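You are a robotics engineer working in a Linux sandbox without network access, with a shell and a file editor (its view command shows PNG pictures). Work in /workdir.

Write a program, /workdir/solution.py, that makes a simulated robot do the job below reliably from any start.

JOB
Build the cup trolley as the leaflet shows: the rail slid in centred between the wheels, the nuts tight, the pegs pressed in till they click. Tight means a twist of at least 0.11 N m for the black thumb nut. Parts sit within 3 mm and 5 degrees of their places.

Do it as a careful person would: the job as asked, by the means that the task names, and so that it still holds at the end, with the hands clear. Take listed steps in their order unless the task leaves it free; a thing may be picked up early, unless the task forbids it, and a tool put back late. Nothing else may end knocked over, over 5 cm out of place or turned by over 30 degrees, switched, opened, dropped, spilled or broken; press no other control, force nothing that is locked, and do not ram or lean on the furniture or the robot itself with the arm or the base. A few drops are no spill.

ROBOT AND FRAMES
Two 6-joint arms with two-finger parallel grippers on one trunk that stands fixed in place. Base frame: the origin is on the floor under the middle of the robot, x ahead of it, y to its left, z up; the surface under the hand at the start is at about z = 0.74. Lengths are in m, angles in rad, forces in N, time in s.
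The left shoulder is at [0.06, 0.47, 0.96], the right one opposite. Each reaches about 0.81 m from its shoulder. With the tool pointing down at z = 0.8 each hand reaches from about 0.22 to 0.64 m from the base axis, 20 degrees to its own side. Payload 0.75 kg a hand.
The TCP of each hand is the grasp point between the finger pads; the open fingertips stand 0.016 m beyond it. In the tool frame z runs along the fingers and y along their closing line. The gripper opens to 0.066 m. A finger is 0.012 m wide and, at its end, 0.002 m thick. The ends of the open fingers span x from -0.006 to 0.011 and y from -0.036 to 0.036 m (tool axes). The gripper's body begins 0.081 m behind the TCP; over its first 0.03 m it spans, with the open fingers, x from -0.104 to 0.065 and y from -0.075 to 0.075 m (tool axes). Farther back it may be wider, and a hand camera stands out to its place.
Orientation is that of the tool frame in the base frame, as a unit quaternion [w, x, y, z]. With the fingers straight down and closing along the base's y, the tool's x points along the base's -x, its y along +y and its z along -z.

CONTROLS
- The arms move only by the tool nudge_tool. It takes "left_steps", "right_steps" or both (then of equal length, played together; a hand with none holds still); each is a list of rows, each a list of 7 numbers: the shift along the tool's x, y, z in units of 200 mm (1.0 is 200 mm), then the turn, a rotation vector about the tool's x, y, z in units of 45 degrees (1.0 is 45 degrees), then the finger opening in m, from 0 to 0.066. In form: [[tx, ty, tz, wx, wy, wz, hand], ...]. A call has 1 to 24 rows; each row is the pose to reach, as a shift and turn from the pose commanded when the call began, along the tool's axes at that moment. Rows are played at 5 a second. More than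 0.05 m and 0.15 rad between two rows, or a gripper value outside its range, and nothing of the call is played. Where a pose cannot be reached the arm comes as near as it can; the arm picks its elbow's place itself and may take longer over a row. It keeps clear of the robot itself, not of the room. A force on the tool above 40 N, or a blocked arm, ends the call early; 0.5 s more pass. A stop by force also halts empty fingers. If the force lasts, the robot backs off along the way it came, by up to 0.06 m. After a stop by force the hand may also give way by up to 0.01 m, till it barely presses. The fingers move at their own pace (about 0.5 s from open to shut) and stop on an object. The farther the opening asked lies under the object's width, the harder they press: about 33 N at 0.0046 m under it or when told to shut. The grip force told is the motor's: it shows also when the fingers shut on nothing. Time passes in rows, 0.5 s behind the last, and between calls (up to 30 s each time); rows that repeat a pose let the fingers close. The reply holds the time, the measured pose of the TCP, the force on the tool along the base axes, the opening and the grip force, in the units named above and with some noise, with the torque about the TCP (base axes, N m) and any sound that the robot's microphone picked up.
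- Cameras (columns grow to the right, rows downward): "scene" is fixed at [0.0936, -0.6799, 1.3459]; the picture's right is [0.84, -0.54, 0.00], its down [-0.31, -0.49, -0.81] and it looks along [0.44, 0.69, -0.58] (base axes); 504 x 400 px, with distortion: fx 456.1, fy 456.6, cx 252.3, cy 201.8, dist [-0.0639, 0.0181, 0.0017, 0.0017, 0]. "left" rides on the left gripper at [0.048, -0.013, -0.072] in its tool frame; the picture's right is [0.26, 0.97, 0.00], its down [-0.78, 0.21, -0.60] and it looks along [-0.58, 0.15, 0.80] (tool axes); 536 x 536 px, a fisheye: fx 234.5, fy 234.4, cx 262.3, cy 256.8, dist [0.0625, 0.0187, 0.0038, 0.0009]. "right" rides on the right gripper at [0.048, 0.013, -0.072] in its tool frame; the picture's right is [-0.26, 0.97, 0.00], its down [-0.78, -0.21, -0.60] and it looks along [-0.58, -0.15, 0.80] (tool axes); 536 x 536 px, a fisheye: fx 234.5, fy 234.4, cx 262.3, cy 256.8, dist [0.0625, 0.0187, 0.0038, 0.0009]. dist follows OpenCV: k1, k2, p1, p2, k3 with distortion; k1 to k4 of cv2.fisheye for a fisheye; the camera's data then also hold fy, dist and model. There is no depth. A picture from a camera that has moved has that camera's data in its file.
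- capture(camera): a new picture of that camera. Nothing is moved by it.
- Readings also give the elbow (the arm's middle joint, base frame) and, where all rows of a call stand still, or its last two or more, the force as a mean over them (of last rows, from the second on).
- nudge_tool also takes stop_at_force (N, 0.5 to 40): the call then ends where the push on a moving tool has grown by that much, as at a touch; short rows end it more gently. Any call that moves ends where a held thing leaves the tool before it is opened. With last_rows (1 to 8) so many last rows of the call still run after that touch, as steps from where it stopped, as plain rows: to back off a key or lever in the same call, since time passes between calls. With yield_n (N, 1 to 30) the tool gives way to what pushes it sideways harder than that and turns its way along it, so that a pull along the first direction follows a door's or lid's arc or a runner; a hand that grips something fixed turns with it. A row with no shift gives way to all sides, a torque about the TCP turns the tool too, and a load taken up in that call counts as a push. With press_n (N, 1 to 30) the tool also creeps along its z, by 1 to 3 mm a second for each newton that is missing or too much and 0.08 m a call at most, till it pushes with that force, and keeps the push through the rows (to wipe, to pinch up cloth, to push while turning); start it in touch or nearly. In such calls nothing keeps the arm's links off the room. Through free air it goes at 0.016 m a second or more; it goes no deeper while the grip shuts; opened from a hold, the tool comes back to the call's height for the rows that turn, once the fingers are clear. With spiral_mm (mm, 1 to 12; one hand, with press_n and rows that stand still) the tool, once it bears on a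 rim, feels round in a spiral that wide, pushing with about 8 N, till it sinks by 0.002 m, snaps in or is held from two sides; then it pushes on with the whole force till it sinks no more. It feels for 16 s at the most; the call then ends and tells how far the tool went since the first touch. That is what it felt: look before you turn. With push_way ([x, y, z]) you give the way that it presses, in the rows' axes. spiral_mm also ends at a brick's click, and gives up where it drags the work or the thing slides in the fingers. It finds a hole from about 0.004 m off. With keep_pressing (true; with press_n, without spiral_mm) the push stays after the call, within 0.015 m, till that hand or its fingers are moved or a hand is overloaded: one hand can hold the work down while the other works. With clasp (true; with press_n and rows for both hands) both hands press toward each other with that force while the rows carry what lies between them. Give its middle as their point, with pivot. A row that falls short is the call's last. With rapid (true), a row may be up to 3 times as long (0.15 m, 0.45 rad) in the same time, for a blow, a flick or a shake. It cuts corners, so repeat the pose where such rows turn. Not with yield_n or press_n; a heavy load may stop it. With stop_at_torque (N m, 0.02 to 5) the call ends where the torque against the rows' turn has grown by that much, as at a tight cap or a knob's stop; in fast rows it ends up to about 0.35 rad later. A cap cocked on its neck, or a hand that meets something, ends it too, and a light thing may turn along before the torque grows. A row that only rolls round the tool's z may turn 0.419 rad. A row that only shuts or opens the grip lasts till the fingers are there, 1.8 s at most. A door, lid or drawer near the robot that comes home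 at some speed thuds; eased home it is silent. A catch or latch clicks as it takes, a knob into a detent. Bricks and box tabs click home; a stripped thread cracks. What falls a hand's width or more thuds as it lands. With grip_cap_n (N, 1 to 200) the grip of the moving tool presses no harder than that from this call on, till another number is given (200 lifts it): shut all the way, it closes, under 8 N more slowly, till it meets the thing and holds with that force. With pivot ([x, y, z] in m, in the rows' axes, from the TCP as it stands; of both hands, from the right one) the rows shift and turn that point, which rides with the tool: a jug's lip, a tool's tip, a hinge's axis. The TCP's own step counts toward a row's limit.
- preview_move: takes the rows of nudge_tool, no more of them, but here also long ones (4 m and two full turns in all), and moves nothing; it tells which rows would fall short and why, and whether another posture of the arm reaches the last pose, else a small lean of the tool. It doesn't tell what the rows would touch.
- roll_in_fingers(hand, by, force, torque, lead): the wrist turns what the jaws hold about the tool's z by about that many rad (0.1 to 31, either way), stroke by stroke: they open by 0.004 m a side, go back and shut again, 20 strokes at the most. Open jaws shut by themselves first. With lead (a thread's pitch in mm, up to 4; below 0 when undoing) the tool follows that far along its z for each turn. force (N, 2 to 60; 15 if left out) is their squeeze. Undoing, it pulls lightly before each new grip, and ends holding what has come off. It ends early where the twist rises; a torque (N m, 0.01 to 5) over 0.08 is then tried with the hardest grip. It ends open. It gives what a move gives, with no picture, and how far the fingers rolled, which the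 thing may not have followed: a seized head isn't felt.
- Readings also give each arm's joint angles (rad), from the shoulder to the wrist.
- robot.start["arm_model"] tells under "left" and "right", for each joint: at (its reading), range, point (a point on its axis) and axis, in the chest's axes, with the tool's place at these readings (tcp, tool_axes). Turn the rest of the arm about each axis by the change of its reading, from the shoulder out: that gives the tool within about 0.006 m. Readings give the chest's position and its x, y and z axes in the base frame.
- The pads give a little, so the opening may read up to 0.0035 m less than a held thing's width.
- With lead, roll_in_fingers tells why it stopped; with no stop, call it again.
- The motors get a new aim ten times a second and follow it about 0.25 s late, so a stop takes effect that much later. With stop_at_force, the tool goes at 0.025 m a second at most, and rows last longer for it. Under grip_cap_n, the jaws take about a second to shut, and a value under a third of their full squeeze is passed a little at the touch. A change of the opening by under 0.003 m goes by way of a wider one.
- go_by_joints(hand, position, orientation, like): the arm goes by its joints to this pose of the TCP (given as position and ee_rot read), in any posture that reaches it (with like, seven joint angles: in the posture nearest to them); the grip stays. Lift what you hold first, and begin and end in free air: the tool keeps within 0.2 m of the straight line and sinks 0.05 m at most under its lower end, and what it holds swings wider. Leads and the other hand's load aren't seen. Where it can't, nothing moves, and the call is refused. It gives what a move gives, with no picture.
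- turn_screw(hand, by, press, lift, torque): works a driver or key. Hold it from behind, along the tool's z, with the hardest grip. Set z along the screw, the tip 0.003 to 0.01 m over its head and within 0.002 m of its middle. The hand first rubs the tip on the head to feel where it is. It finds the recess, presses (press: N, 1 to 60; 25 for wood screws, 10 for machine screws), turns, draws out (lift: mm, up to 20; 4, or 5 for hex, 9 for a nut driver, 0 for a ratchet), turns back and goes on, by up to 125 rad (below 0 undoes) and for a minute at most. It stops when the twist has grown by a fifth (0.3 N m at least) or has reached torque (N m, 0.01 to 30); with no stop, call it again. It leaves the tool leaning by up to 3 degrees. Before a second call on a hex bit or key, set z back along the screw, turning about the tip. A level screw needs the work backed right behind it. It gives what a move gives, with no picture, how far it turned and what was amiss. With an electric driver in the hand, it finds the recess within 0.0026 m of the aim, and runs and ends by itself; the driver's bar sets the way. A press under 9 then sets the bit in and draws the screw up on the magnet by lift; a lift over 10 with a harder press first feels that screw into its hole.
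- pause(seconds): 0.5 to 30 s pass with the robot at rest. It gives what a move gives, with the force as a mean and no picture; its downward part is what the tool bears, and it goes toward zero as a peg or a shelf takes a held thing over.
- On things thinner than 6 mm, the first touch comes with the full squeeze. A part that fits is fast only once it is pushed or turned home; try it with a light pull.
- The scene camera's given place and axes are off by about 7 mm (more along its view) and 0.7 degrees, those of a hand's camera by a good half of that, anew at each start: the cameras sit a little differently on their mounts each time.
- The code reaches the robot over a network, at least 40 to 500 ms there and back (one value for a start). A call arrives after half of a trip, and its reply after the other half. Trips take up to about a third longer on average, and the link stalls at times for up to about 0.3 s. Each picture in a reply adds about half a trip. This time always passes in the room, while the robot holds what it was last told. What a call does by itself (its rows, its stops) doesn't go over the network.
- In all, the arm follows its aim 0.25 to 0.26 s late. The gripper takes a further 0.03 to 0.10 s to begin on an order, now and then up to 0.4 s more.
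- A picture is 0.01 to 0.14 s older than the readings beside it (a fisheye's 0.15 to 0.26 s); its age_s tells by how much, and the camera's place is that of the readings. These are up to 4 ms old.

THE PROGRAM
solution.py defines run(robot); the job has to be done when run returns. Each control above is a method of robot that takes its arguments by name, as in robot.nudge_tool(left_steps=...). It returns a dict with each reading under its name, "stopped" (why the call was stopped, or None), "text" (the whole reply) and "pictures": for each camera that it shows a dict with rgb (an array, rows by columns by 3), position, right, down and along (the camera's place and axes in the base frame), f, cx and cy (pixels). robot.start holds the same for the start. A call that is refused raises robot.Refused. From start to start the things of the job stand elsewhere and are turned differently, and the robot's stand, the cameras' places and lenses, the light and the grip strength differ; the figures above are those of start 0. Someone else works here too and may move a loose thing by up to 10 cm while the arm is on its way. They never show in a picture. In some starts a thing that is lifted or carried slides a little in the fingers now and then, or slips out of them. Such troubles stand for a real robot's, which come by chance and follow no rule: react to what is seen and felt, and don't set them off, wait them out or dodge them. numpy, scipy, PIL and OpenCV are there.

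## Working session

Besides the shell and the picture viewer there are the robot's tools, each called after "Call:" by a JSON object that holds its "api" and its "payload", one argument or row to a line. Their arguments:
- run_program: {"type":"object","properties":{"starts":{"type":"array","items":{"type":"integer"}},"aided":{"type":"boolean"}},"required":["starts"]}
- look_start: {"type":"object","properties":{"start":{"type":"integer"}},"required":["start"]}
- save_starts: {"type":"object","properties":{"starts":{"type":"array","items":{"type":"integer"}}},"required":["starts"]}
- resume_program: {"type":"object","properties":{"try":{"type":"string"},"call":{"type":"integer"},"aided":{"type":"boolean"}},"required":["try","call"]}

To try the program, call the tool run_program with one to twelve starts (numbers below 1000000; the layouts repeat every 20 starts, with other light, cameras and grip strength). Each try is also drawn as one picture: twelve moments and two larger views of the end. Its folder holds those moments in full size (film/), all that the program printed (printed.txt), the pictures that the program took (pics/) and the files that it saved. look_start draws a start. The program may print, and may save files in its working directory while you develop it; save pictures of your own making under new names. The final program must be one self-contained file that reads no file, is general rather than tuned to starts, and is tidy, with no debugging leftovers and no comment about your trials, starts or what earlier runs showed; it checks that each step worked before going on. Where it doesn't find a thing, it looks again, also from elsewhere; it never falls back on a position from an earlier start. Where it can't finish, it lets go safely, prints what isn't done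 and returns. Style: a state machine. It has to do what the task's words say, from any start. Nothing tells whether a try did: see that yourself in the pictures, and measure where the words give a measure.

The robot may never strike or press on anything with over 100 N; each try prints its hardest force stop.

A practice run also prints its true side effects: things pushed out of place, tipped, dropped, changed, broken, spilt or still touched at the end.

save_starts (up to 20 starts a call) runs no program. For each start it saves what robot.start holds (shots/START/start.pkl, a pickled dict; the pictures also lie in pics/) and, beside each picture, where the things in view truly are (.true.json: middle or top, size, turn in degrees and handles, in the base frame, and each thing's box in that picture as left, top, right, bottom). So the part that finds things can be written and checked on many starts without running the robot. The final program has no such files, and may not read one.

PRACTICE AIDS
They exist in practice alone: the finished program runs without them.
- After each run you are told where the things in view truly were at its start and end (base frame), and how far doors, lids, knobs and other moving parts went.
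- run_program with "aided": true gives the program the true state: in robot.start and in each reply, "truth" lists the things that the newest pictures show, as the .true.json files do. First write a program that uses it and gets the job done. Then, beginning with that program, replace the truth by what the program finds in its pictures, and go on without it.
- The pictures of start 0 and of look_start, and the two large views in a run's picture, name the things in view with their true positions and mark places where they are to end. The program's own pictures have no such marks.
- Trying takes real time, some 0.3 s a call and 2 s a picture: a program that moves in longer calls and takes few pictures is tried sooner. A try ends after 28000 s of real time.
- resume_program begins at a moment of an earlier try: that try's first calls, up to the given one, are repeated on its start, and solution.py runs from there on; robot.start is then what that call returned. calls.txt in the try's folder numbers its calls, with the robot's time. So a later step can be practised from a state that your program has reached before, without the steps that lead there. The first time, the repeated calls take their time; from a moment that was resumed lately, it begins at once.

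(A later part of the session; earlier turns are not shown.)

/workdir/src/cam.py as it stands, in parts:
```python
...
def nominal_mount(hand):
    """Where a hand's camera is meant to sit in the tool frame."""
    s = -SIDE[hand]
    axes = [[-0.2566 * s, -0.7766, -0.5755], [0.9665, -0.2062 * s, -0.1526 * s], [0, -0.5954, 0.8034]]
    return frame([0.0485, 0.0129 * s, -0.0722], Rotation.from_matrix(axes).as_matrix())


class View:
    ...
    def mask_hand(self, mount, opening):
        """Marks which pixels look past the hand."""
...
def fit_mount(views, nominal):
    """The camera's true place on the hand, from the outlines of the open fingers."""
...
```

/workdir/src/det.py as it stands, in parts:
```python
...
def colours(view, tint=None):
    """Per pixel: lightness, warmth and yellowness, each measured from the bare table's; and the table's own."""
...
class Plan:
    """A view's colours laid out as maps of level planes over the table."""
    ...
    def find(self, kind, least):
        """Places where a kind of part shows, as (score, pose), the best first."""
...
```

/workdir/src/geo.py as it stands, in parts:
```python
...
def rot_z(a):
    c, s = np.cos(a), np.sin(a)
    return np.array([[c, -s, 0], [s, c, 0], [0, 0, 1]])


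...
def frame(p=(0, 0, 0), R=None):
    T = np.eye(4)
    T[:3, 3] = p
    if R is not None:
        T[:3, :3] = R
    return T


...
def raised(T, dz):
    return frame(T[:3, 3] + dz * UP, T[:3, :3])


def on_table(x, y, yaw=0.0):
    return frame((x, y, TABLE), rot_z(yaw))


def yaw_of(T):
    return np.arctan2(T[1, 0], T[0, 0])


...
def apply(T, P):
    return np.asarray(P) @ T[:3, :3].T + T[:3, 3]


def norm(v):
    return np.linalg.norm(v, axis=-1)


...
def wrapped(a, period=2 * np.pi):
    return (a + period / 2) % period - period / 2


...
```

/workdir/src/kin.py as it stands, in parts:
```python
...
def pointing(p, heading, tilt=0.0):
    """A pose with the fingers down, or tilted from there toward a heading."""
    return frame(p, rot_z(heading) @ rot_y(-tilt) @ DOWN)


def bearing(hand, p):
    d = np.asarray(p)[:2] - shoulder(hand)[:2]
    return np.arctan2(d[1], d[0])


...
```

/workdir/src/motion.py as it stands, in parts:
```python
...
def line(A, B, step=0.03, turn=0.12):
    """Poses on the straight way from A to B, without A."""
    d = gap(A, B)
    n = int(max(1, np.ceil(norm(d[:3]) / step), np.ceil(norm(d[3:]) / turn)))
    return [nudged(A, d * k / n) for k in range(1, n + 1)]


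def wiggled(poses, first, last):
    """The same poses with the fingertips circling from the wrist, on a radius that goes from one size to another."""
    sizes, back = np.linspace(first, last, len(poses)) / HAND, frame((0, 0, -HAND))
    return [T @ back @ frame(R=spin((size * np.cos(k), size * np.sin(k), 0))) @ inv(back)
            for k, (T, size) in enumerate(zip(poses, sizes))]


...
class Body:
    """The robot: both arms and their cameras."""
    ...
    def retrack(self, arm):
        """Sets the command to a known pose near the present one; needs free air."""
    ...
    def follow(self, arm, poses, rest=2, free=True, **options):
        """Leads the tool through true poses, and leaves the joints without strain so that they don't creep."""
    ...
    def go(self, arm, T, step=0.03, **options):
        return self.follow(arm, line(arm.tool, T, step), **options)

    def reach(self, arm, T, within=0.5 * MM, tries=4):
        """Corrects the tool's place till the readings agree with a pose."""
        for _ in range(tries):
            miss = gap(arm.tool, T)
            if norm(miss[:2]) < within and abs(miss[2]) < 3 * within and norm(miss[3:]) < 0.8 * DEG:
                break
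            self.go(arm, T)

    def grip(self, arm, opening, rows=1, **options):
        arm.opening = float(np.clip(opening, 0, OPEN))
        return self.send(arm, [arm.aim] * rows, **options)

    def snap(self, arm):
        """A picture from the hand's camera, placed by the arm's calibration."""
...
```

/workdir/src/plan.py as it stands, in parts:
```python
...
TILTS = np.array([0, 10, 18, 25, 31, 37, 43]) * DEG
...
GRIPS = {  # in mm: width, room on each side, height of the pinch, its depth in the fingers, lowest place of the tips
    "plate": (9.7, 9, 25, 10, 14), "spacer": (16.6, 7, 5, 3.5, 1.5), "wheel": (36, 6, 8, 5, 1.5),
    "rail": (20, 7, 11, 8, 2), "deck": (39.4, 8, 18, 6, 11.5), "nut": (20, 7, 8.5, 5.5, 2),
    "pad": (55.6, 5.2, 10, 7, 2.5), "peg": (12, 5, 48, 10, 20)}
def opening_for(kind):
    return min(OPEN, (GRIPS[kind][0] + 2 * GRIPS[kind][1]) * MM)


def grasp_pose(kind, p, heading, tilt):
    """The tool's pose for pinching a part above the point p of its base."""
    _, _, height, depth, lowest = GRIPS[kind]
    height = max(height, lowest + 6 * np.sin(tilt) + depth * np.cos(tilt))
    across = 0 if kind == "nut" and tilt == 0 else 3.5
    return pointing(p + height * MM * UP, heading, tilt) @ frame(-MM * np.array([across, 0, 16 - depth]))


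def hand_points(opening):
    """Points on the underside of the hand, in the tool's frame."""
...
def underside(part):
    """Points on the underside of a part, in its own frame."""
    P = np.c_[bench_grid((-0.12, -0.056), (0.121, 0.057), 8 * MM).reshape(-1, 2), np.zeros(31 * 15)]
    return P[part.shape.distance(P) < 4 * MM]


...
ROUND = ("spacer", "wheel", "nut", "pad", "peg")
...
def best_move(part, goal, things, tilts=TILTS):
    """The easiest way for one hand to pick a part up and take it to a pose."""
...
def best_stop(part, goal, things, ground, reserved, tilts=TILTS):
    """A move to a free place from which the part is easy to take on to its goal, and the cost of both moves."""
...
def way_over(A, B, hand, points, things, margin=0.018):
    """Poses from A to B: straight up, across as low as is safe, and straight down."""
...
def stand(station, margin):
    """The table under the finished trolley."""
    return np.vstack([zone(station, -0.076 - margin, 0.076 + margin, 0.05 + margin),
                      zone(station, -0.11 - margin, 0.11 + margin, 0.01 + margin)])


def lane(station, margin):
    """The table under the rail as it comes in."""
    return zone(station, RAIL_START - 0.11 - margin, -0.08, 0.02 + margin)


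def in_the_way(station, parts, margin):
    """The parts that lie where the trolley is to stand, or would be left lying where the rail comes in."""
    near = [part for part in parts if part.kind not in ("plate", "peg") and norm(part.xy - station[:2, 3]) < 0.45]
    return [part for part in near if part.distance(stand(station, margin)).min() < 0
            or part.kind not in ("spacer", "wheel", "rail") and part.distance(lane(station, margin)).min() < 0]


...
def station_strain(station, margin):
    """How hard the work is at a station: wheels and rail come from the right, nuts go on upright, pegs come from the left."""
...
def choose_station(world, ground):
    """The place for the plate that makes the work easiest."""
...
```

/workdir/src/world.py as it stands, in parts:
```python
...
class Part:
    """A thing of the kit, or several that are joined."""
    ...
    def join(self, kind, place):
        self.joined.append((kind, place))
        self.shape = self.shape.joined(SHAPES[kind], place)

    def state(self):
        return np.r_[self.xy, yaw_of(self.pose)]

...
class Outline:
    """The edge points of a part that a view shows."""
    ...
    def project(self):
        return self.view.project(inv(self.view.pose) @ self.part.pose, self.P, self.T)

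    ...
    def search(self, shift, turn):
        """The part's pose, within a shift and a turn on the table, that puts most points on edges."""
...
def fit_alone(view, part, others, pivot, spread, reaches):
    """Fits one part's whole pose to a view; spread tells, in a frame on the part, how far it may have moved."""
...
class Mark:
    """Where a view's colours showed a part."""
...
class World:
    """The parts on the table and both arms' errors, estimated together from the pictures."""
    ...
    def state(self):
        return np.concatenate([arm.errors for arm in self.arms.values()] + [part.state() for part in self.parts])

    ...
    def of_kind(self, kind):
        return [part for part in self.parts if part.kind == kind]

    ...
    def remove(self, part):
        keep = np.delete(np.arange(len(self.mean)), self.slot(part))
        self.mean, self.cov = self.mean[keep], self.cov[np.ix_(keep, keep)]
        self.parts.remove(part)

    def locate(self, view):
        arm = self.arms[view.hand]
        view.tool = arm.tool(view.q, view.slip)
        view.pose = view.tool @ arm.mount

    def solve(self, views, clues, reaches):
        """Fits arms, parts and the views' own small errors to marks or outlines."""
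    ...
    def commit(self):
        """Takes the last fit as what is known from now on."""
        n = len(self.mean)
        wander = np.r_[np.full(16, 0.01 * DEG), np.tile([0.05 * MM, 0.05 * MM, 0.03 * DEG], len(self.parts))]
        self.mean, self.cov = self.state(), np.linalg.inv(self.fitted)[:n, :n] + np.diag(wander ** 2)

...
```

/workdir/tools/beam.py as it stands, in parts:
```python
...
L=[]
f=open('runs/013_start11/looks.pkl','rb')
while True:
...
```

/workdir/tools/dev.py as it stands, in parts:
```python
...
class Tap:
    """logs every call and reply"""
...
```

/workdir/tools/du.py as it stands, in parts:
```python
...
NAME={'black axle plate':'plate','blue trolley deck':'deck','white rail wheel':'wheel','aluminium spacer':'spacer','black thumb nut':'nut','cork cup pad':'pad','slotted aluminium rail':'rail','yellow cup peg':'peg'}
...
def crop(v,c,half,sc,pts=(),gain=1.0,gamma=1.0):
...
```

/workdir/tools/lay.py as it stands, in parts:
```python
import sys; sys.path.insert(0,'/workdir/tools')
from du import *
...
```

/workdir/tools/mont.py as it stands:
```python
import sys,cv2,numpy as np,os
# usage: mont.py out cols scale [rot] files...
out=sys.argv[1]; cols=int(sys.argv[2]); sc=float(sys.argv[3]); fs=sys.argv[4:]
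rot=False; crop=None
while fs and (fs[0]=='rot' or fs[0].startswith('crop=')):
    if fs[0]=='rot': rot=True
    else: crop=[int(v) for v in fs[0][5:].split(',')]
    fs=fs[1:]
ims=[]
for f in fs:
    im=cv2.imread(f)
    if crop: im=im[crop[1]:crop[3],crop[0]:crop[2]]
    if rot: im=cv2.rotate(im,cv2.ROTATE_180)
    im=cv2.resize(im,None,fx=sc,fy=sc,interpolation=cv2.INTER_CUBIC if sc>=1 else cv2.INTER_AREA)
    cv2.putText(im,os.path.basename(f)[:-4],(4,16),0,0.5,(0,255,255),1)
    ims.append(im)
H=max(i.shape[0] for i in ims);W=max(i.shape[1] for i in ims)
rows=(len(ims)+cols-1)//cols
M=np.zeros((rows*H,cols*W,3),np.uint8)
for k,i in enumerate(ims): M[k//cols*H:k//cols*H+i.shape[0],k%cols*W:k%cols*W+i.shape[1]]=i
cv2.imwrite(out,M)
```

View /workdir/v/a.png

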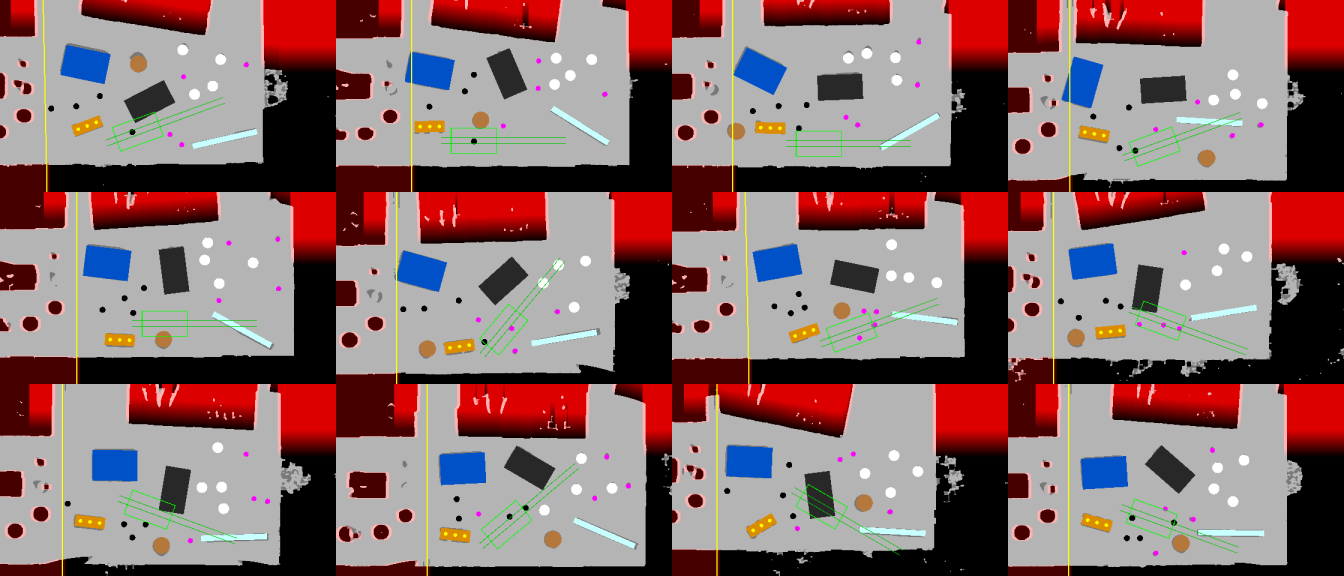

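```bash
cd /workdir; cat > src/hands.py <<'E'
from plan import *


# ---------------------------------------------------------------- looking, picking and putting

LOOKOUTS = [(0.36, 0.34, 0.97, 0, 20), (0.52, 0.29, 0.97, 5, 0), (0.50, 0.10, 0.97, 15, 35), (0.36, 0.07, 0.96, 5, 0)]


class Trouble(Exception):
    """A step that didn't work out, but may be tried again."""


def lookout(hand, x, y, z, tilt=0, turn=0):
    p = (x, y * SIDE[hand], z)
    return pointing(p, bearing(hand, p) + turn * DEG * SIDE[hand], tilt * DEG)


class Hands:
    """What the robot can do with the parts on its table."""

    def __init__(self, robot):
        self.world = World()
        self.body = Body(robot, self.world)
        self.arms, self.ground = self.body.arms, None

    def things(self):
        return self.world.parts + ([self.ground] if self.ground else [])

    # -- moving about

    def travel(self, arm, T, opening=None):
        """Takes the hand over everything on the table to a pose."""
        points, margin = hand_points(max(arm.width, opening or 0)), 0.02
        if arm.held:
            points = np.vstack([points, apply(arm.grasp, underside(arm.held))])
            margin = 0.022 if arm.held.kind in ROUND else 0.038
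        way = way_over(arm.tool, T, arm.hand, points, self.things(), margin) if self.ground else line(arm.tool, T, 0.04)
        if opening is not None:
            arm.opening = opening
        if not self.body.follow(arm, way):
            raise Trouble("the arm was stopped on its way")

    def park(self, arm):
        T = lookout(arm.hand, 0.28, 0.42, 0.98)
        if norm(gap(arm.tool, T)[:3]) > 0.05:
            self.travel(arm, T)

    def use(self, hand):
        """Gives an arm the table to itself."""
        for arm in self.arms.values():
            if arm.hand != hand:
                self.park(arm)
        return self.arms[hand]

    # -- looking

    def look_round(self):
        """Pictures of the whole table from both hands, with the marks of parts in them."""
        views = []
        for hand, order in (("right", 1), ("left", -1)):
            arm, seen = self.use(hand), []
            self.body.retrack(arm)
            for place in LOOKOUTS[::order]:
                self.travel(arm, lookout(hand, *place), OPEN)
                seen.append(self.body.snap(arm))
            if not self.ground:
                arm.calibration.mount = fit_mount(seen, nominal_mount(hand))
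            views += seen[::-order]
        for view in views:
            view.mask_hand(self.world.arms[view.hand].mount, OPEN)
            self.world.locate(view)
            view.colours, plan = colours(view)[0], Plan(view)
            view.marks = [Mark(view, kind, *found) for kind in LOOKS for found in plan.find(kind, LIKELY)]
        return views

    def look(self, arm, *loose):
        """Takes a picture and fits the map to it; loose parts may have shifted a little."""
        world, view = self.world, self.body.snap(arm)
        held = [arm.held] if arm.held else []
        for part in held:
            part.pose = view.tool @ arm.grasp
        for part in loose:
            world.add(part, (3 * MM, 3 * MM, 3 * DEG))
        world.solve([view], world.outlines(view, held), (9, 7, 5, 4, 3))
        for outline in world.outlines(view, held):
            if outline.part in loose and outline.support() < 0.6:
                outline.part.pose = outline.search(12 * MM, 14 * DEG * (outline.part.radius > 0.1))
                world.add(outline.part, (3 * MM, 3 * MM, 3 * DEG))
                world.solve([view], world.outlines(view, held), (5, 4, 3))
        outlines = [outline for outline in world.outlines(view, held) if outline.support() > 0.35]
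        world.solve([view], outlines, (3, 2, 2))
        world.commit()
        arm.calibration.slip = view.slip
        view.support = {outline.part: outline.support() for outline in outlines}
        if arm.held:
            self.see_held(arm, view)
        return view

    def see_held(self, arm, view):
        """Finds how the part lies in the fingers; a small one is taken to be upright unless it clearly isn't."""
        part, fits = arm.held, []
        pinch = view.tool @ frame((3.5 * MM, 0, (16 - GRIPS[part.kind][3]) * MM))
        steady = (0.1, 0.1, 0.1) if part.kind in ROUND else (1, 2, 2)
        for shift, turn, reaches in (((2, 0.5, 1), steady, (7, 5, 4, 3, 2, 2)),
                                     ((4, 0.5, 4), (2, 10, 4), (16, 12, 9, 7, 5, 4, 3, 2, 2))):
            part.pose = view.tool @ arm.grasp
            support = fit_alone(view, part, [], pinch, np.r_[np.array(shift) * MM, np.array(turn) * DEG], reaches)
            fits.append((support - 0.12 * len(fits), support, part.pose))
            if support > 0.7:
                break
        _, view.held, part.pose = max(fits, key=lambda fit: fit[0])
        if view.held < 0.35 or abs(arm.width - (GRIPS[part.kind][0] - 1) * MM) > 4 * MM:
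            raise Trouble(f"the {part.kind} isn't properly in the fingers")
        arm.grasp = inv(view.tool) @ part.pose

    # -- picking and putting

    def take_hold(self, part, move):
        """Closes the fingers on a part; gives the arm."""
        def grasp():
            return grasp_pose(part.kind, apply(part.pose, move.spot), move.heading + yaw_of(part.pose) - yaw, move.tilt)

        arm, body, yaw = self.use(move.hand), self.body, yaw_of(part.pose)
        body.retrack(arm)
        self.travel(arm, raised(grasp(), 0.04), opening_for(part.kind))
        view = self.look(arm, part)
        if view.support.get(part, 0) < 0.45:
            raise Trouble(f"the {part.kind} isn't where it was")
        body.follow(arm, line(arm.tool, raised(grasp(), 0.025)) + line(raised(grasp(), 0.025), grasp(), 0.007))
        body.reach(arm, grasp(), 1.2 * MM, 2)
        body.grip(arm, 0, 2)
        self.look(arm, part)
        self.world.remove(part)
        arm.held, arm.grasp = part, inv(arm.tool) @ part.pose
        return arm

    def pick(self, part, move):
        arm = self.take_hold(part, move)
        self.body.go(arm, raised(arm.tool, 0.03), 0.008)
        return arm

    def let_go(self, arm, rise=0.04):
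        """Opens the fingers and takes them straight up; gives the part."""
        part, arm.held = arm.held, None
        self.body.grip(arm, opening_for(part.kind), 2)
        self.body.go(arm, raised(arm.tool, rise), 0.012)
        return part

    def shift(self, part, move):
        """Moves a part to another place on the table."""
        arm = self.pick(part, move)
        self.travel(arm, raised(move.goal, 0.04) @ inv(arm.grasp))
        self.body.go(arm, raised(move.goal, -0.5 * MM) @ inv(arm.grasp), 0.006)
        pose = arm.tool @ arm.grasp
        part.pose = on_table(*pose[:2, 3], yaw_of(pose))
        self.world.add(self.let_go(arm))
        return self.look(arm, part)
E
cat > src/job.py <<'E'
from hands import *


# ---------------------------------------------------------------- the job

STUD_TIP, SHOULDER = 56 * MM, 37 * MM


class Job(Hands):
    """The steps of the leaflet as states; each does one part and names the next state."""

    def __init__(self, robot):
        super().__init__(robot)
        self.plate, self.station, self.state = None, None, "survey"

    def step(self):
        self.state = getattr(self, self.state)()

    # -- what the steps share

    def reserved(self):
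        return np.vstack([stand(self.station, 0.02), lane(self.station, 0.01)])

    def free_seats(self, kind, spots):
        taken = [place[:2, 3] for joined, place in self.plate.joined if joined == kind]
        return [frame(spot + SEAT[kind] * MM * UP) for spot in spots if all(norm(spot[:2] - xy) > 0.01 for xy in taken)]

    def fetch(self, parts, seat, tilts=TILTS):
        """Picks up the part that is easiest to take to a seat, by way of a stop on the table if need be."""
        for _ in range(3):
            goal, things = self.plate.pose @ seat, self.things()
            move, part = min(((best_move(part, goal, things, tilts), part) for part in parts), key=lambda o: o[0].cost)
            if move.cost > 12:
                cost, first, stopping = min((best_stop(part, goal, things, self.ground, self.reserved(), tilts) + (part,)
                                             for part in parts), key=lambda o: o[0])
                if cost + 4 < move.cost:
                    self.shift(stopping, first)
                    continue
            if np.isfinite(move.cost):
                arm = self.pick(part, move)
                return arm, frame(seat[:3, 3], self.plate.pose[:3, :3].T @ move.goal[:3, :3])
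        raise Trouble(f"no way to bring the {parts[0].kind}")

    def over(self, arm, seat, height, ahead=0.0):
        """The tool's pose that holds its part over a seat, at a height above the table."""
        return self.plate.pose @ frame((seat[0, 3] + ahead, seat[1, 3], height), seat[:3, :3]) @ inv(arm.grasp)

    def align(self, arm, target):
        """Looks and corrects till the held part is where it should be, as the trolley stands."""
        for _ in range(3):
            if self.look(arm, self.plate).support.get(self.plate, 0) < 0.4:
                raise Trouble("the trolley isn't where it was")
            off = norm(gap(arm.tool, target())[:3])
            self.body.reach(arm, target(), 0.4 * MM)
            if off < 3 * MM:
                break

    def shown(self, view, kind, seat):
        """How well a view bears out a part on the trolley."""
        return Outline(view, Part(kind, self.plate.pose @ seat), self.world.parts).support()

    # -- the states

    def survey(self):
        world = self.world
        self.ground = survey(world, self.look_round())
        world.commit()
        for x in (-0.032, 0, 0.032):
            world.add(Part("peg", world.of_kind("holder")[0].pose @ frame((x, 0, 0))), (2 * MM, 2 * MM, 0.1))
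        self.plate = world.of_kind("plate")[0]
        self.station = choose_station(world, self.ground)
        return "clear"

    def clear(self):
        """Moves aside what lies where the trolley is to be built."""
        blocking = in_the_way(self.station, self.world.parts, 14 * MM)
        if not blocking:
            return "set_plate"
        offers = [best_stop(part, raised(self.station, 0.04), self.things(), self.ground, self.reserved(),
                            TILTS[:1] if part.kind == "nut" else TILTS) + (part,) for part in blocking]
        _, move, part = min(offers, key=lambda offer: offer[0])
        self.shift(part, move)
        return "clear"

    def set_plate(self):
        plate = self.plate
        if abs(wrapped(yaw_of(plate.pose) - yaw_of(self.station))) > np.pi / 2:
            plate.pose = plate.pose @ frame(R=rot_z(np.pi))
            self.world.add(plate, (2 * MM, 2 * MM, 2 * DEG))
        if station_strain(plate.pose, 0) < station_strain(self.station, 8 * MM) + 5 \
                and not in_the_way(plate.pose, self.world.parts, 4 * MM):
            self.station = plate.pose
            return "spacers"
        self.shift(plate, best_move(plate, self.station, self.things()))
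        return "set_plate"

    def spacers(self):
        return "spacers" if self.slip_on("spacer") else "wheels"

    def wheels(self):
        return "wheels" if self.slip_on("wheel") else "rail"

    def slip_on(self, kind):
        """Puts a spacer or a wheel on the next axle; tells whether there was one."""
        seats = self.free_seats(kind, STUDS)
        if not seats:
            return False
        body = self.body
        arm, seat = self.fetch(self.world.of_kind(kind), seats[0])

        def at(height):
            return self.over(arm, seat, height)

        self.travel(arm, at(STUD_TIP + 12 * MM))
        self.align(arm, lambda: at(STUD_TIP + 5 * MM))
        body.go(arm, at(SHOULDER + 5 * MM), 0.005)
        self.align(arm, lambda: at(SHOULDER + 4 * MM))
        body.follow(arm, wiggled(line(at(SHOULDER + 4 * MM), at(SHOULDER - 7 * MM), 0.0012), 0, 1.2 * MM), free=False)
        print("   in", gap(at(SHOULDER - 7 * MM), arm.tool)[:3] / MM)
        if gap(at(SHOULDER), arm.tool)[2] < -3 * MM:
            body.go(arm, at(seat[2, 3] + 2 * MM), 0.004, free=False)
            print("   down", gap(at(seat[2, 3] + 2 * MM), arm.tool)[:3] / MM)
        self.let_go(arm)
        view = self.look(arm, self.plate)
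        print("   seat", self.shown(view, kind, seat), "shoulder", self.shown(view, kind, frame(seat[:3, 3] * (1, 1, 0) + SHOULDER * UP)))
        self.plate.join(kind, seat)
        return True
E
cat > tools/dbg.py <<'E'
import sys; sys.path.insert(0,'/workdir/tools')
from dev import *
from du import crop, grid, NAME
from job import *
import copy
np.set_printoptions(linewidth=200,suppress=True,precision=1)
def overlay(H,view,name,extra=(),c=(262,215),half=150,sc=3):
    held=[a.held for a in H.arms.values() if a.held and a.hand==view.hand]
    O=H.world.outlines(view,held); pts=[np.vstack([o.project()[0] for o in O]) if O else [],np.vstack([Outline(view,p).project()[0] for p in held+list(extra)]) if held or extra else []]
    cv2.imwrite(f'o_{name}.png',crop(view,c,half,sc,pts,gamma=0.75))
def tr(robot,kinds=None,near=None,r=0.13):
    out=[]
    for t in robot.truth or []:
        k=NAME.get(t['name'],t['name'])
        if (kinds is None or k in kinds) and (near is None or norm(np.array(t['centre'][:2])-near[:2])<r): out.append(f"{k}{np.round((np.array(t['centre'])-[0,0,TABLE])*1e3).astype(int).tolist()}y{t['yaw']:.0f}t{t['tilt']}".replace(' ',''))
    return ' '.join(out)
def save(H,tag=''):
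    r=H.body.robot; H.body.robot=None; rep=H.body.reply; H.body.reply=None
    pickle.dump(H,open(f'state{r.n+r.base}.pkl','wb')); H.body.robot=r; H.body.reply=rep; print('==',r.n+r.base,tag,'t',round(r.last['clock']))
def load(robot,run,n):
    H=pickle.load(open(f'/workdir/runs/{run}/state{n}.pkl','rb')); H.body.robot=robot
    if robot: robot.base=n
    for p in H.world.parts+[a.held for a in H.arms.values() if a.held]:
        J=getattr(p,'joined',[]); p.joined=[]; p.shape=SHAPES[p.kind]
        for j in J: p.join(*j)
    return H
_look=Hands.look
def look(self,arm,*loose,**kw):
    r=self.body.robot; g0=arm.grasp; p0=[p.pose for p in loose]; snap=self.body.snap; got=[]
    self.body.snap=lambda a:(got.append(snap(a)),got[-1])[1]
    try: v=_look(self,arm,*loose,**kw)
    finally:
        del self.body.snap; v=got[-1]; n=r.n+r.base
        with open('looks.pkl','ab') as f: pickle.dump(dict(n=r.n,hand=v.hand,tool=v.tool,mount=arm.calibration.mount,opening=v.opening,parts=[(p.kind,p.pose,list(p.joined)) for p in self.world.parts],held=(arm.held.kind,arm.held.pose) if arm.held else None),f)
        sup=getattr(v,'support',{}); s=f' L{n} {arm.hand[0]}'
        for p,q in zip(loose,p0): d=gap(q,p.pose); s+=f' {p.kind} {sup.get(p,0):.2f} {np.r_[d[:2]/MM,d[5]/DEG]}'
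        if arm.held: d=gap(g0,arm.grasp); s+=f' held {getattr(v,"held",0):.2f} {np.r_[d[:3]/MM,d[3:]/DEG]} w{arm.width*1e3:.1f}'
        print(s); overlay(self,v,f'{n}')
    return v
Hands.look=look
_th=Hands.take_hold
def take_hold(self,part,move):
    print(f' take {part.kind} {part.xy*1e3} {move.hand} cost {move.cost:.1f} tilt {move.tilt/DEG:.0f} head {(move.heading-bearing(move.hand,part.xy))/DEG:.0f}'); return _th(self,part,move)
Hands.take_hold=take_hold
def play(H,until='done',steps=99):
    r=H.body.robot
    for _ in range(steps):
        if H.state==until: break
        H.step(); save(H,H.state)
        if H.plate and r.truth: print('  T',tr(r,None,H.plate.xy,0.075))
E
cat > solution.py <<'E'
import sys; sys.path.insert(0,'/workdir/tools')
from dbg import *
def run(robot):
    robot=Tap(robot); H=Job(robot); play(H,'rail')
E
python -c "import solution"
```

```text
(no output)
```

Call:
{"api": "run_program", "payload": {
  "starts": [2,11],
  "aided": true
}}

```text
start 2: the program crashed; ended at 204 s after 107 calls; force stops 0; side effects: none; picture: runs/014_start2/film.png
truly, at the start (base frame, m): black axle plate middle [0.512, -0.041, 0.768], turned -88.0 degrees; aluminium spacer middle [0.412, -0.061, 0.744], turned -152.0 degrees; white rail wheel middle [0.608, -0.068, 0.748], turned -85.0 degrees; aluminium spacer middle [0.519, -0.298, 0.744], turned 60.0 degrees; white rail wheel middle [0.623, -0.129, 0.748], turned -69.0 degrees; aluminium spacer middle [0.386, -0.1, 0.744], turned -79.0 degrees; white rail wheel middle [0.535, -0.229, 0.748], turned -57.0 degrees; aluminium spacer middle [0.662, -0.301, 0.744], turned 94.0 degrees; white rail wheel middle [0.61, -0.224, 0.748], turned -67.0 degrees; slotted aluminium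 rail middle [0.365, -0.273, 0.75], turned -60.0 degrees; blue trolley deck middle [0.564, 0.225, 0.752], turned 64.0 degrees; cork cup pad middle [0.364, 0.303, 0.748], turned -83.0 degrees; black thumb nut middle [0.432, 0.249, 0.747], turned -102.0 degrees; black thumb nut middle [0.375, 0.096, 0.747], turned -66.0 degrees; black thumb nut middle [0.449, 0.163, 0.747], turned -71.0 degrees; black thumb nut middle [0.452, 0.07, 0.747], turned -70.0 degrees
truly, at the end (base frame, m): black axle plate middle [0.324, 0.031, 0.768], turned -90.0 degrees; aluminium spacer middle [0.35, 0.087, 0.756], turned -133.0 degrees; white rail wheel middle [0.608, -0.068, 0.748], turned -85.0 degrees; aluminium spacer middle [0.298, 0.087, 0.756], turned 116.0 degrees; white rail wheel middle [0.623, -0.129, 0.748], turned -69.0 degrees; aluminium spacer middle [0.322, -0.098, 0.744], turned -78.0 degrees; white rail wheel middle [0.535, -0.229, 0.748], turned -57.0 degrees; aluminium spacer middle [0.662, -0.301, 0.744], turned 94.0 degrees; white rail wheel middle [0.61, -0.224, 0.748], turned -67.0 degrees; slotted aluminium rail middle [0.365, -0.273, 0.75], turned -60.0 degrees; blue trolley deck middle [0.564, 0.225, 0.752], turned 64.0 degrees; cork cup pad middle [0.364, 0.303, 0.748], turned -83.0 degrees; black thumb nut middle [0.432, 0.249, 0.747], turned -102.0 degrees; black thumb nut middle [0.302, 0.239, 0.747], turned -64.0 degrees; black thumb nut middle [0.449, 0.163, 0.747], turned -71.0 degrees; black thumb nut middle [0.452, 0.07, 0.747], turned -70.0 degrees
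14650974022
== 75 spacers t 150
  T plate[325,33,28]y-90t0 spacer[299,88,16]y116t0
 take spacer [407.9 -61.6] right cost 4.2 tilt 18 head -5
 L77 r spacer 0.85 [ 0.3 -0.7 -0. ]
 L82 r spacer 0.82 [0.4 0.1 0. ]
 L85 r plate 0.83 [ 0.3  0.4 -0. ] held 0.77 [-0.4 -0.2  0.5 -0.  -0.   0. ] w15.6
 L90 r plate 0.82 [ 0.3 -0.1  0.1] held 0.78 [ 0. -0. -0. -0. -0.  0.] w15.6
 L96 r plate 0.84 [-0.5 -0.8  0.2] held 0.72 [ 0.2  0.2 -0.2 -0.  -0.   0. ] w15.6
   in [-1.5 -1.1 -1.9]
   down [-0.8 -1.5 -3. ]
 L105 r plate 0.78 [-0.8 -0.9 -0. ]
   seat 0.5871071499371097 shoulder 0.15269002345153404
== 105 spacers t 199
  T plate[324,31,28]y-90t0 spacer[350,87,16]y-133t0 spacer[298,87,16]y116t0
 take spacer [ 382.6 -101. ] right cost 2.0 tilt 0 head -4
 L107 r spacer 0.00 [-10.8  -2.4   0. ]
Traceback (most recent call last):
  File "solution.py", line 4, in run
    robot=Tap(robot); H=Job(robot); play(H,'rail')
                                    ~~~~^^^^^^^^^^
  File "/workdir/tools/dbg.py", line 49, in play
    H.step(); save(H,H.state)
    ~~~~~~^^
  File "/workdir/src/job.py", line 17, in step
    self.state = getattr(self, self.state)()
                 ~~~~~~~~~~~~~~~~~~~~~~~~~^^
  File "/workdir/src/job.py", line 98, in spacers
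    return "spacers" if self.slip_on("spacer") else "wheels"
                        ~~~~~~~~~~~~^^^^^^^^^^
  File "/workdir/src/job.py", line 109, in slip_on
    arm, seat = self.fetch(self.world.of_kind(kind), seats[0])
                ~~~~~~~~~~^^^^^^^^^^^^^^^^^^^^^^^^^^^^^^^^^^^^
  File "/workdir/src/job.py", line 40, in fetch
    arm = self.pick(part, move)
  File "/workdir/src/hands.py", line 138, in pick
    arm = self.take_hold(part, move)
  File "/workdir/tools/dbg.py", line 43, in take_hold
    print(f' take {part.kind} {part.xy*1e3} {move.hand} cost {move.cost:.1f} tilt {move.tilt/DEG:.0f} head {(move.heading-bearing(move.hand,part.xy))/DEG:.0f}'); return _th(self,part,move)
                                                                                                                                                                         ~~~^^^^^^^^^^^^^^^^
  File "/workdir/src/hands.py", line 128, in take_hold
    raise Trouble(f"the {part.kind} isn't where it was")
hands.Trouble: the spacer isn't where it was

start 11: the program crashed; ended at 130 s after 66 calls; force stops 0; side effects: none; picture: runs/014_start11/film.png
truly, at the start (base frame, m): black axle plate middle [0.429, 0.026, 0.768], turned -173.0 degrees; aluminium spacer middle [0.317, 0.101, 0.744], turned -87.0 degrees; white rail wheel middle [0.5, -0.123, 0.748], turned -78.0 degrees; aluminium spacer middle [0.372, -0.208, 0.744], turned -110.0 degrees; white rail wheel middle [0.436, -0.209, 0.748], turned -79.0 degrees; aluminium spacer middle [0.547, -0.041, 0.744], turned -177.0 degrees; white rail wheel middle [0.506, -0.299, 0.748], turned -128.0 degrees; aluminium spacer middle [0.566, -0.086, 0.744], turned 41.0 degrees; white rail wheel middle [0.559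, -0.22, 0.748], turned -108.0 degrees; slotted aluminium rail middle [0.306, -0.216, 0.75], turned -94.0 degrees; blue trolley deck middle [0.539, 0.26, 0.752], turned -93.0 degrees; cork cup pad middle [0.402, -0.122, 0.748], turned -86.0 degrees; black thumb nut middle [0.443, 0.334, 0.747], turned -134.0 degrees; black thumb nut middle [0.529, 0.127, 0.747], turned -124.0 degrees; black thumb nut middle [0.359, 0.115, 0.747], turned 55.0 degrees; black thumb nut middle [0.428, 0.148, 0.747], turned -31.0 degrees
truly, at the end (base frame, m): black axle plate middle [0.39, 0.018, 0.768], turned -121.0 degrees; aluminium spacer middle [0.397, 0.08, 0.756], turned -121.0 degrees; white rail wheel middle [0.5, -0.123, 0.748], turned -78.0 degrees; aluminium spacer middle [0.354, -0.298, 0.744], turned -147.0 degrees; white rail wheel middle [0.436, -0.209, 0.748], turned -79.0 degrees; aluminium spacer middle [0.547, -0.041, 0.744], turned -177.0 degrees; white rail wheel middle [0.506, -0.299, 0.748], turned -128.0 degrees; aluminium spacer middle [0.566, -0.086, 0.744], turned 41.0 degrees; slotted aluminium rail middle [0.306, -0.216, 0.75], turned -94.0 degrees; blue trolley deck middle [0.539, 0.26, 0.752], turned -93.0 degrees; cork cup pad middle [0.402, -0.122, 0.748], turned -86.0 degrees; black thumb nut middle [0.443, 0.334, 0.747], turned -134.0 degrees; black thumb nut middle [0.529, 0.127, 0.747], turned -124.0 degrees; black thumb nut middle [0.359, 0.115, 0.747], turned 55.0 degrees; black thumb nut middle [0.428, 0.148, 0.747], turned -31.0 degrees; yellow cup peg middle [0.311, 0.247, 0.774], turned -60.0 degrees
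te[389,19,28]y-121t0
 take spacer [317.6 101.1] left cost 2.1 tilt 0 head 400
 L35 l spacer 0.90 [-1.1 -0.2 -0. ]
 L38 l spacer 0.74 [ 1.1 -0.6 -0. ]
 L41 l plate 0.86 [-0.6 -0.6 -0.1] held 0.82 [ 0.7 -0.4 -1.4 -0.   0.   0. ] w15.9
 L46 l plate 0.84 [ 0. -0. -0.] held 0.87 [ 0.3 -0.1 -0.5 -0.   0.   0. ] w15.9
 L52 l plate 0.79 [ 0.2  0.  -0.1] held 0.79 [  0.3   0.1  -1.1  -1.5 -10.8  -1.1] w15.9
 L57 l plate 0.82 [ 0.7 -0.1 -0.5] held 0.73 [-0.3  0.1  0.4 -0.  -0.  -0. ] w15.9
   in [-0.7 -0.1  3.3]
   down [ 0.7 -1.8  2.2]
 L63 l plate 0.86 [-0.   0.2  0.1]
   seat 0.7115963419716299 shoulder 0.21293052414505892
== 63 spacers t 120
  T plate[390,18,28]y-121t0 spacer[397,80,16]y-121t0
 take spacer [ 371.6 -209.1] right cost 5.6 tilt 18 head 5
 L66 r spacer 0.00 [9.6 1.2 0. ]
Traceback (most recent call last):
  File "solution.py", line 4, in run
    robot=Tap(robot); H=Job(robot); play(H,'rail')
                                    ~~~~^^^^^^^^^^
  File "/workdir/tools/dbg.py", line 49, in play
    H.step(); save(H,H.state)
    ~~~~~~^^
  File "/workdir/src/job.py", line 17, in step
    self.state = getattr(self, self.state)()
                 ~~~~~~~~~~~~~~~~~~~~~~~~~^^
  File "/workdir/src/job.py", line 98, in spacers
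    return "spacers" if self.slip_on("spacer") else "wheels"
                        ~~~~~~~~~~~~^^^^^^^^^^
  File "/workdir/src/job.py", line 109, in slip_on
    arm, seat = self.fetch(self.world.of_kind(kind), seats[0])
                ~~~~~~~~~~^^^^^^^^^^^^^^^^^^^^^^^^^^^^^^^^^^^^
  File "/workdir/src/job.py", line 40, in fetch
    arm = self.pick(part, move)
  File "/workdir/src/hands.py", line 138, in pick
    arm = self.take_hold(part, move)
  File "/workdir/tools/dbg.py", line 43, in take_hold
    print(f' take {part.kind} {part.xy*1e3} {move.hand} cost {move.cost:.1f} tilt {move.tilt/DEG:.0f} head {(move.heading-bearing(move.hand,part.xy))/DEG:.0f}'); return _th(self,part,move)
                                                                                                                                                                         ~~~^^^^^^^^^^^^^^^^
  File "/workdir/src/hands.py", line 128, in take_hold
    raise Trouble(f"the {part.kind} isn't where it was")
hands.Trouble: the spacer isn't where it was
```

```bash
cd /workdir; head -40 runs/014_start2/printed.txt; python tools/mont.py v/a.png 4 0.9 crop=230,170,650,590 runs/014_start11/o_{35,38,41,46,52,57,63}.png runs/014_start2/o_{82,85,90,96,105}.png
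```

```text
== 20 clear t 32
  T plate[512,-41,28]y-88t0
 take nut [371.5  96.4] left cost 0.0 tilt 0 head 365
 L22 l nut 1.00 [-0.5 -0.8  0. ]
 L25 l nut 0.73 [ 0.5 -0.  -0. ]
 L31 l nut 0.94 [ 0.6  0.8 -0.1]
== 31 clear t 71
  T plate[512,-41,28]y-88t0
== 31 set_plate t 71
  T plate[512,-41,28]y-88t0
 take plate [508.6 -42. ] right cost 1.1 tilt 0 head 294
 L34 r plate 0.86 [-0.8 -1.  -0.1]
 L37 r plate 0.85 [ 0.   0.1 -0.1]
 L43 r plate 0.85 [0.9 0.8 0.1]
== 43 set_plate t 96
  T plate[325,33,28]y-90t0
== 43 spacers t 96
  T plate[325,33,28]y-90t0
 take spacer [ 515.2 -300.2] right cost 3.2 tilt 10 head -5
 L45 r spacer 0.85 [ 0.2 -0.1  0. ]
 L48 r spacer 0.80 [1.1 0.7 0. ]
 L51 r plate 0.83 [ 0.1  0.4 -0.1] held 0.90 [ 0.4  0.3 -1.   0.  -0.  -0. ] w15.4
 L56 r plate 0.83 [ 0.1  0.  -0.1] held 0.90 [ 0.2 -0.  -0.3  0.  -0.  -0. ] w15.4
 L61 r plate 0.85 [0.1 0.1 0. ] held 0.89 [ 0.1  0.1 -0.2 -0.  -0.   0. ] w15.4
 L67 r plate 0.79 [ 0.2 -0.2 -0. ] held 0.87 [ 0.4  0.1 -0.6 -0.  -0.   0. ] w15.4
   in [0.7 0.8 6.3]
 L75 r plate 0.85 [ 0.  -0.3  0.2]
   seat 0.7420108409567684 shoulder 0.11937214650974022
== 75 spacers t 150
  T plate[325,33,28]y-90t0 spacer[299,88,16]y116t0
 take spacer [407.9 -61.6] right cost 4.2 tilt 18 head -5
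 L77 r spacer 0.85 [ 0.3 -0.7 -0. ]
 L82 r spacer 0.82 [0.4 0.1 0. ]
 L85 r plate 0.83 [ 0.3  0.4 -0. ] held 0.77 [-0.4 -0.2  0.5 -0.  -0.   0. ] w15.6
 L90 r plate 0.82 [ 0.3 -0.1  0.1] held 0.78 [ 0. -0. -0. -0. -0.  0.] w15.6
 L96 r plate 0.84 [-0.5 -0.8  0.2] held 0.72 [ 0.2  0.2 -0.2 -0.  -0.   0. ] w15.6
   in [-1.5 -1.1 -1.9]
   down [-0.8 -1.5 -3. ]
 L105 r plate 0.78 [-0.8 -0.9 -0. ]
   seat 0.5871071499371097 shoulder 0.15269002345153404
```

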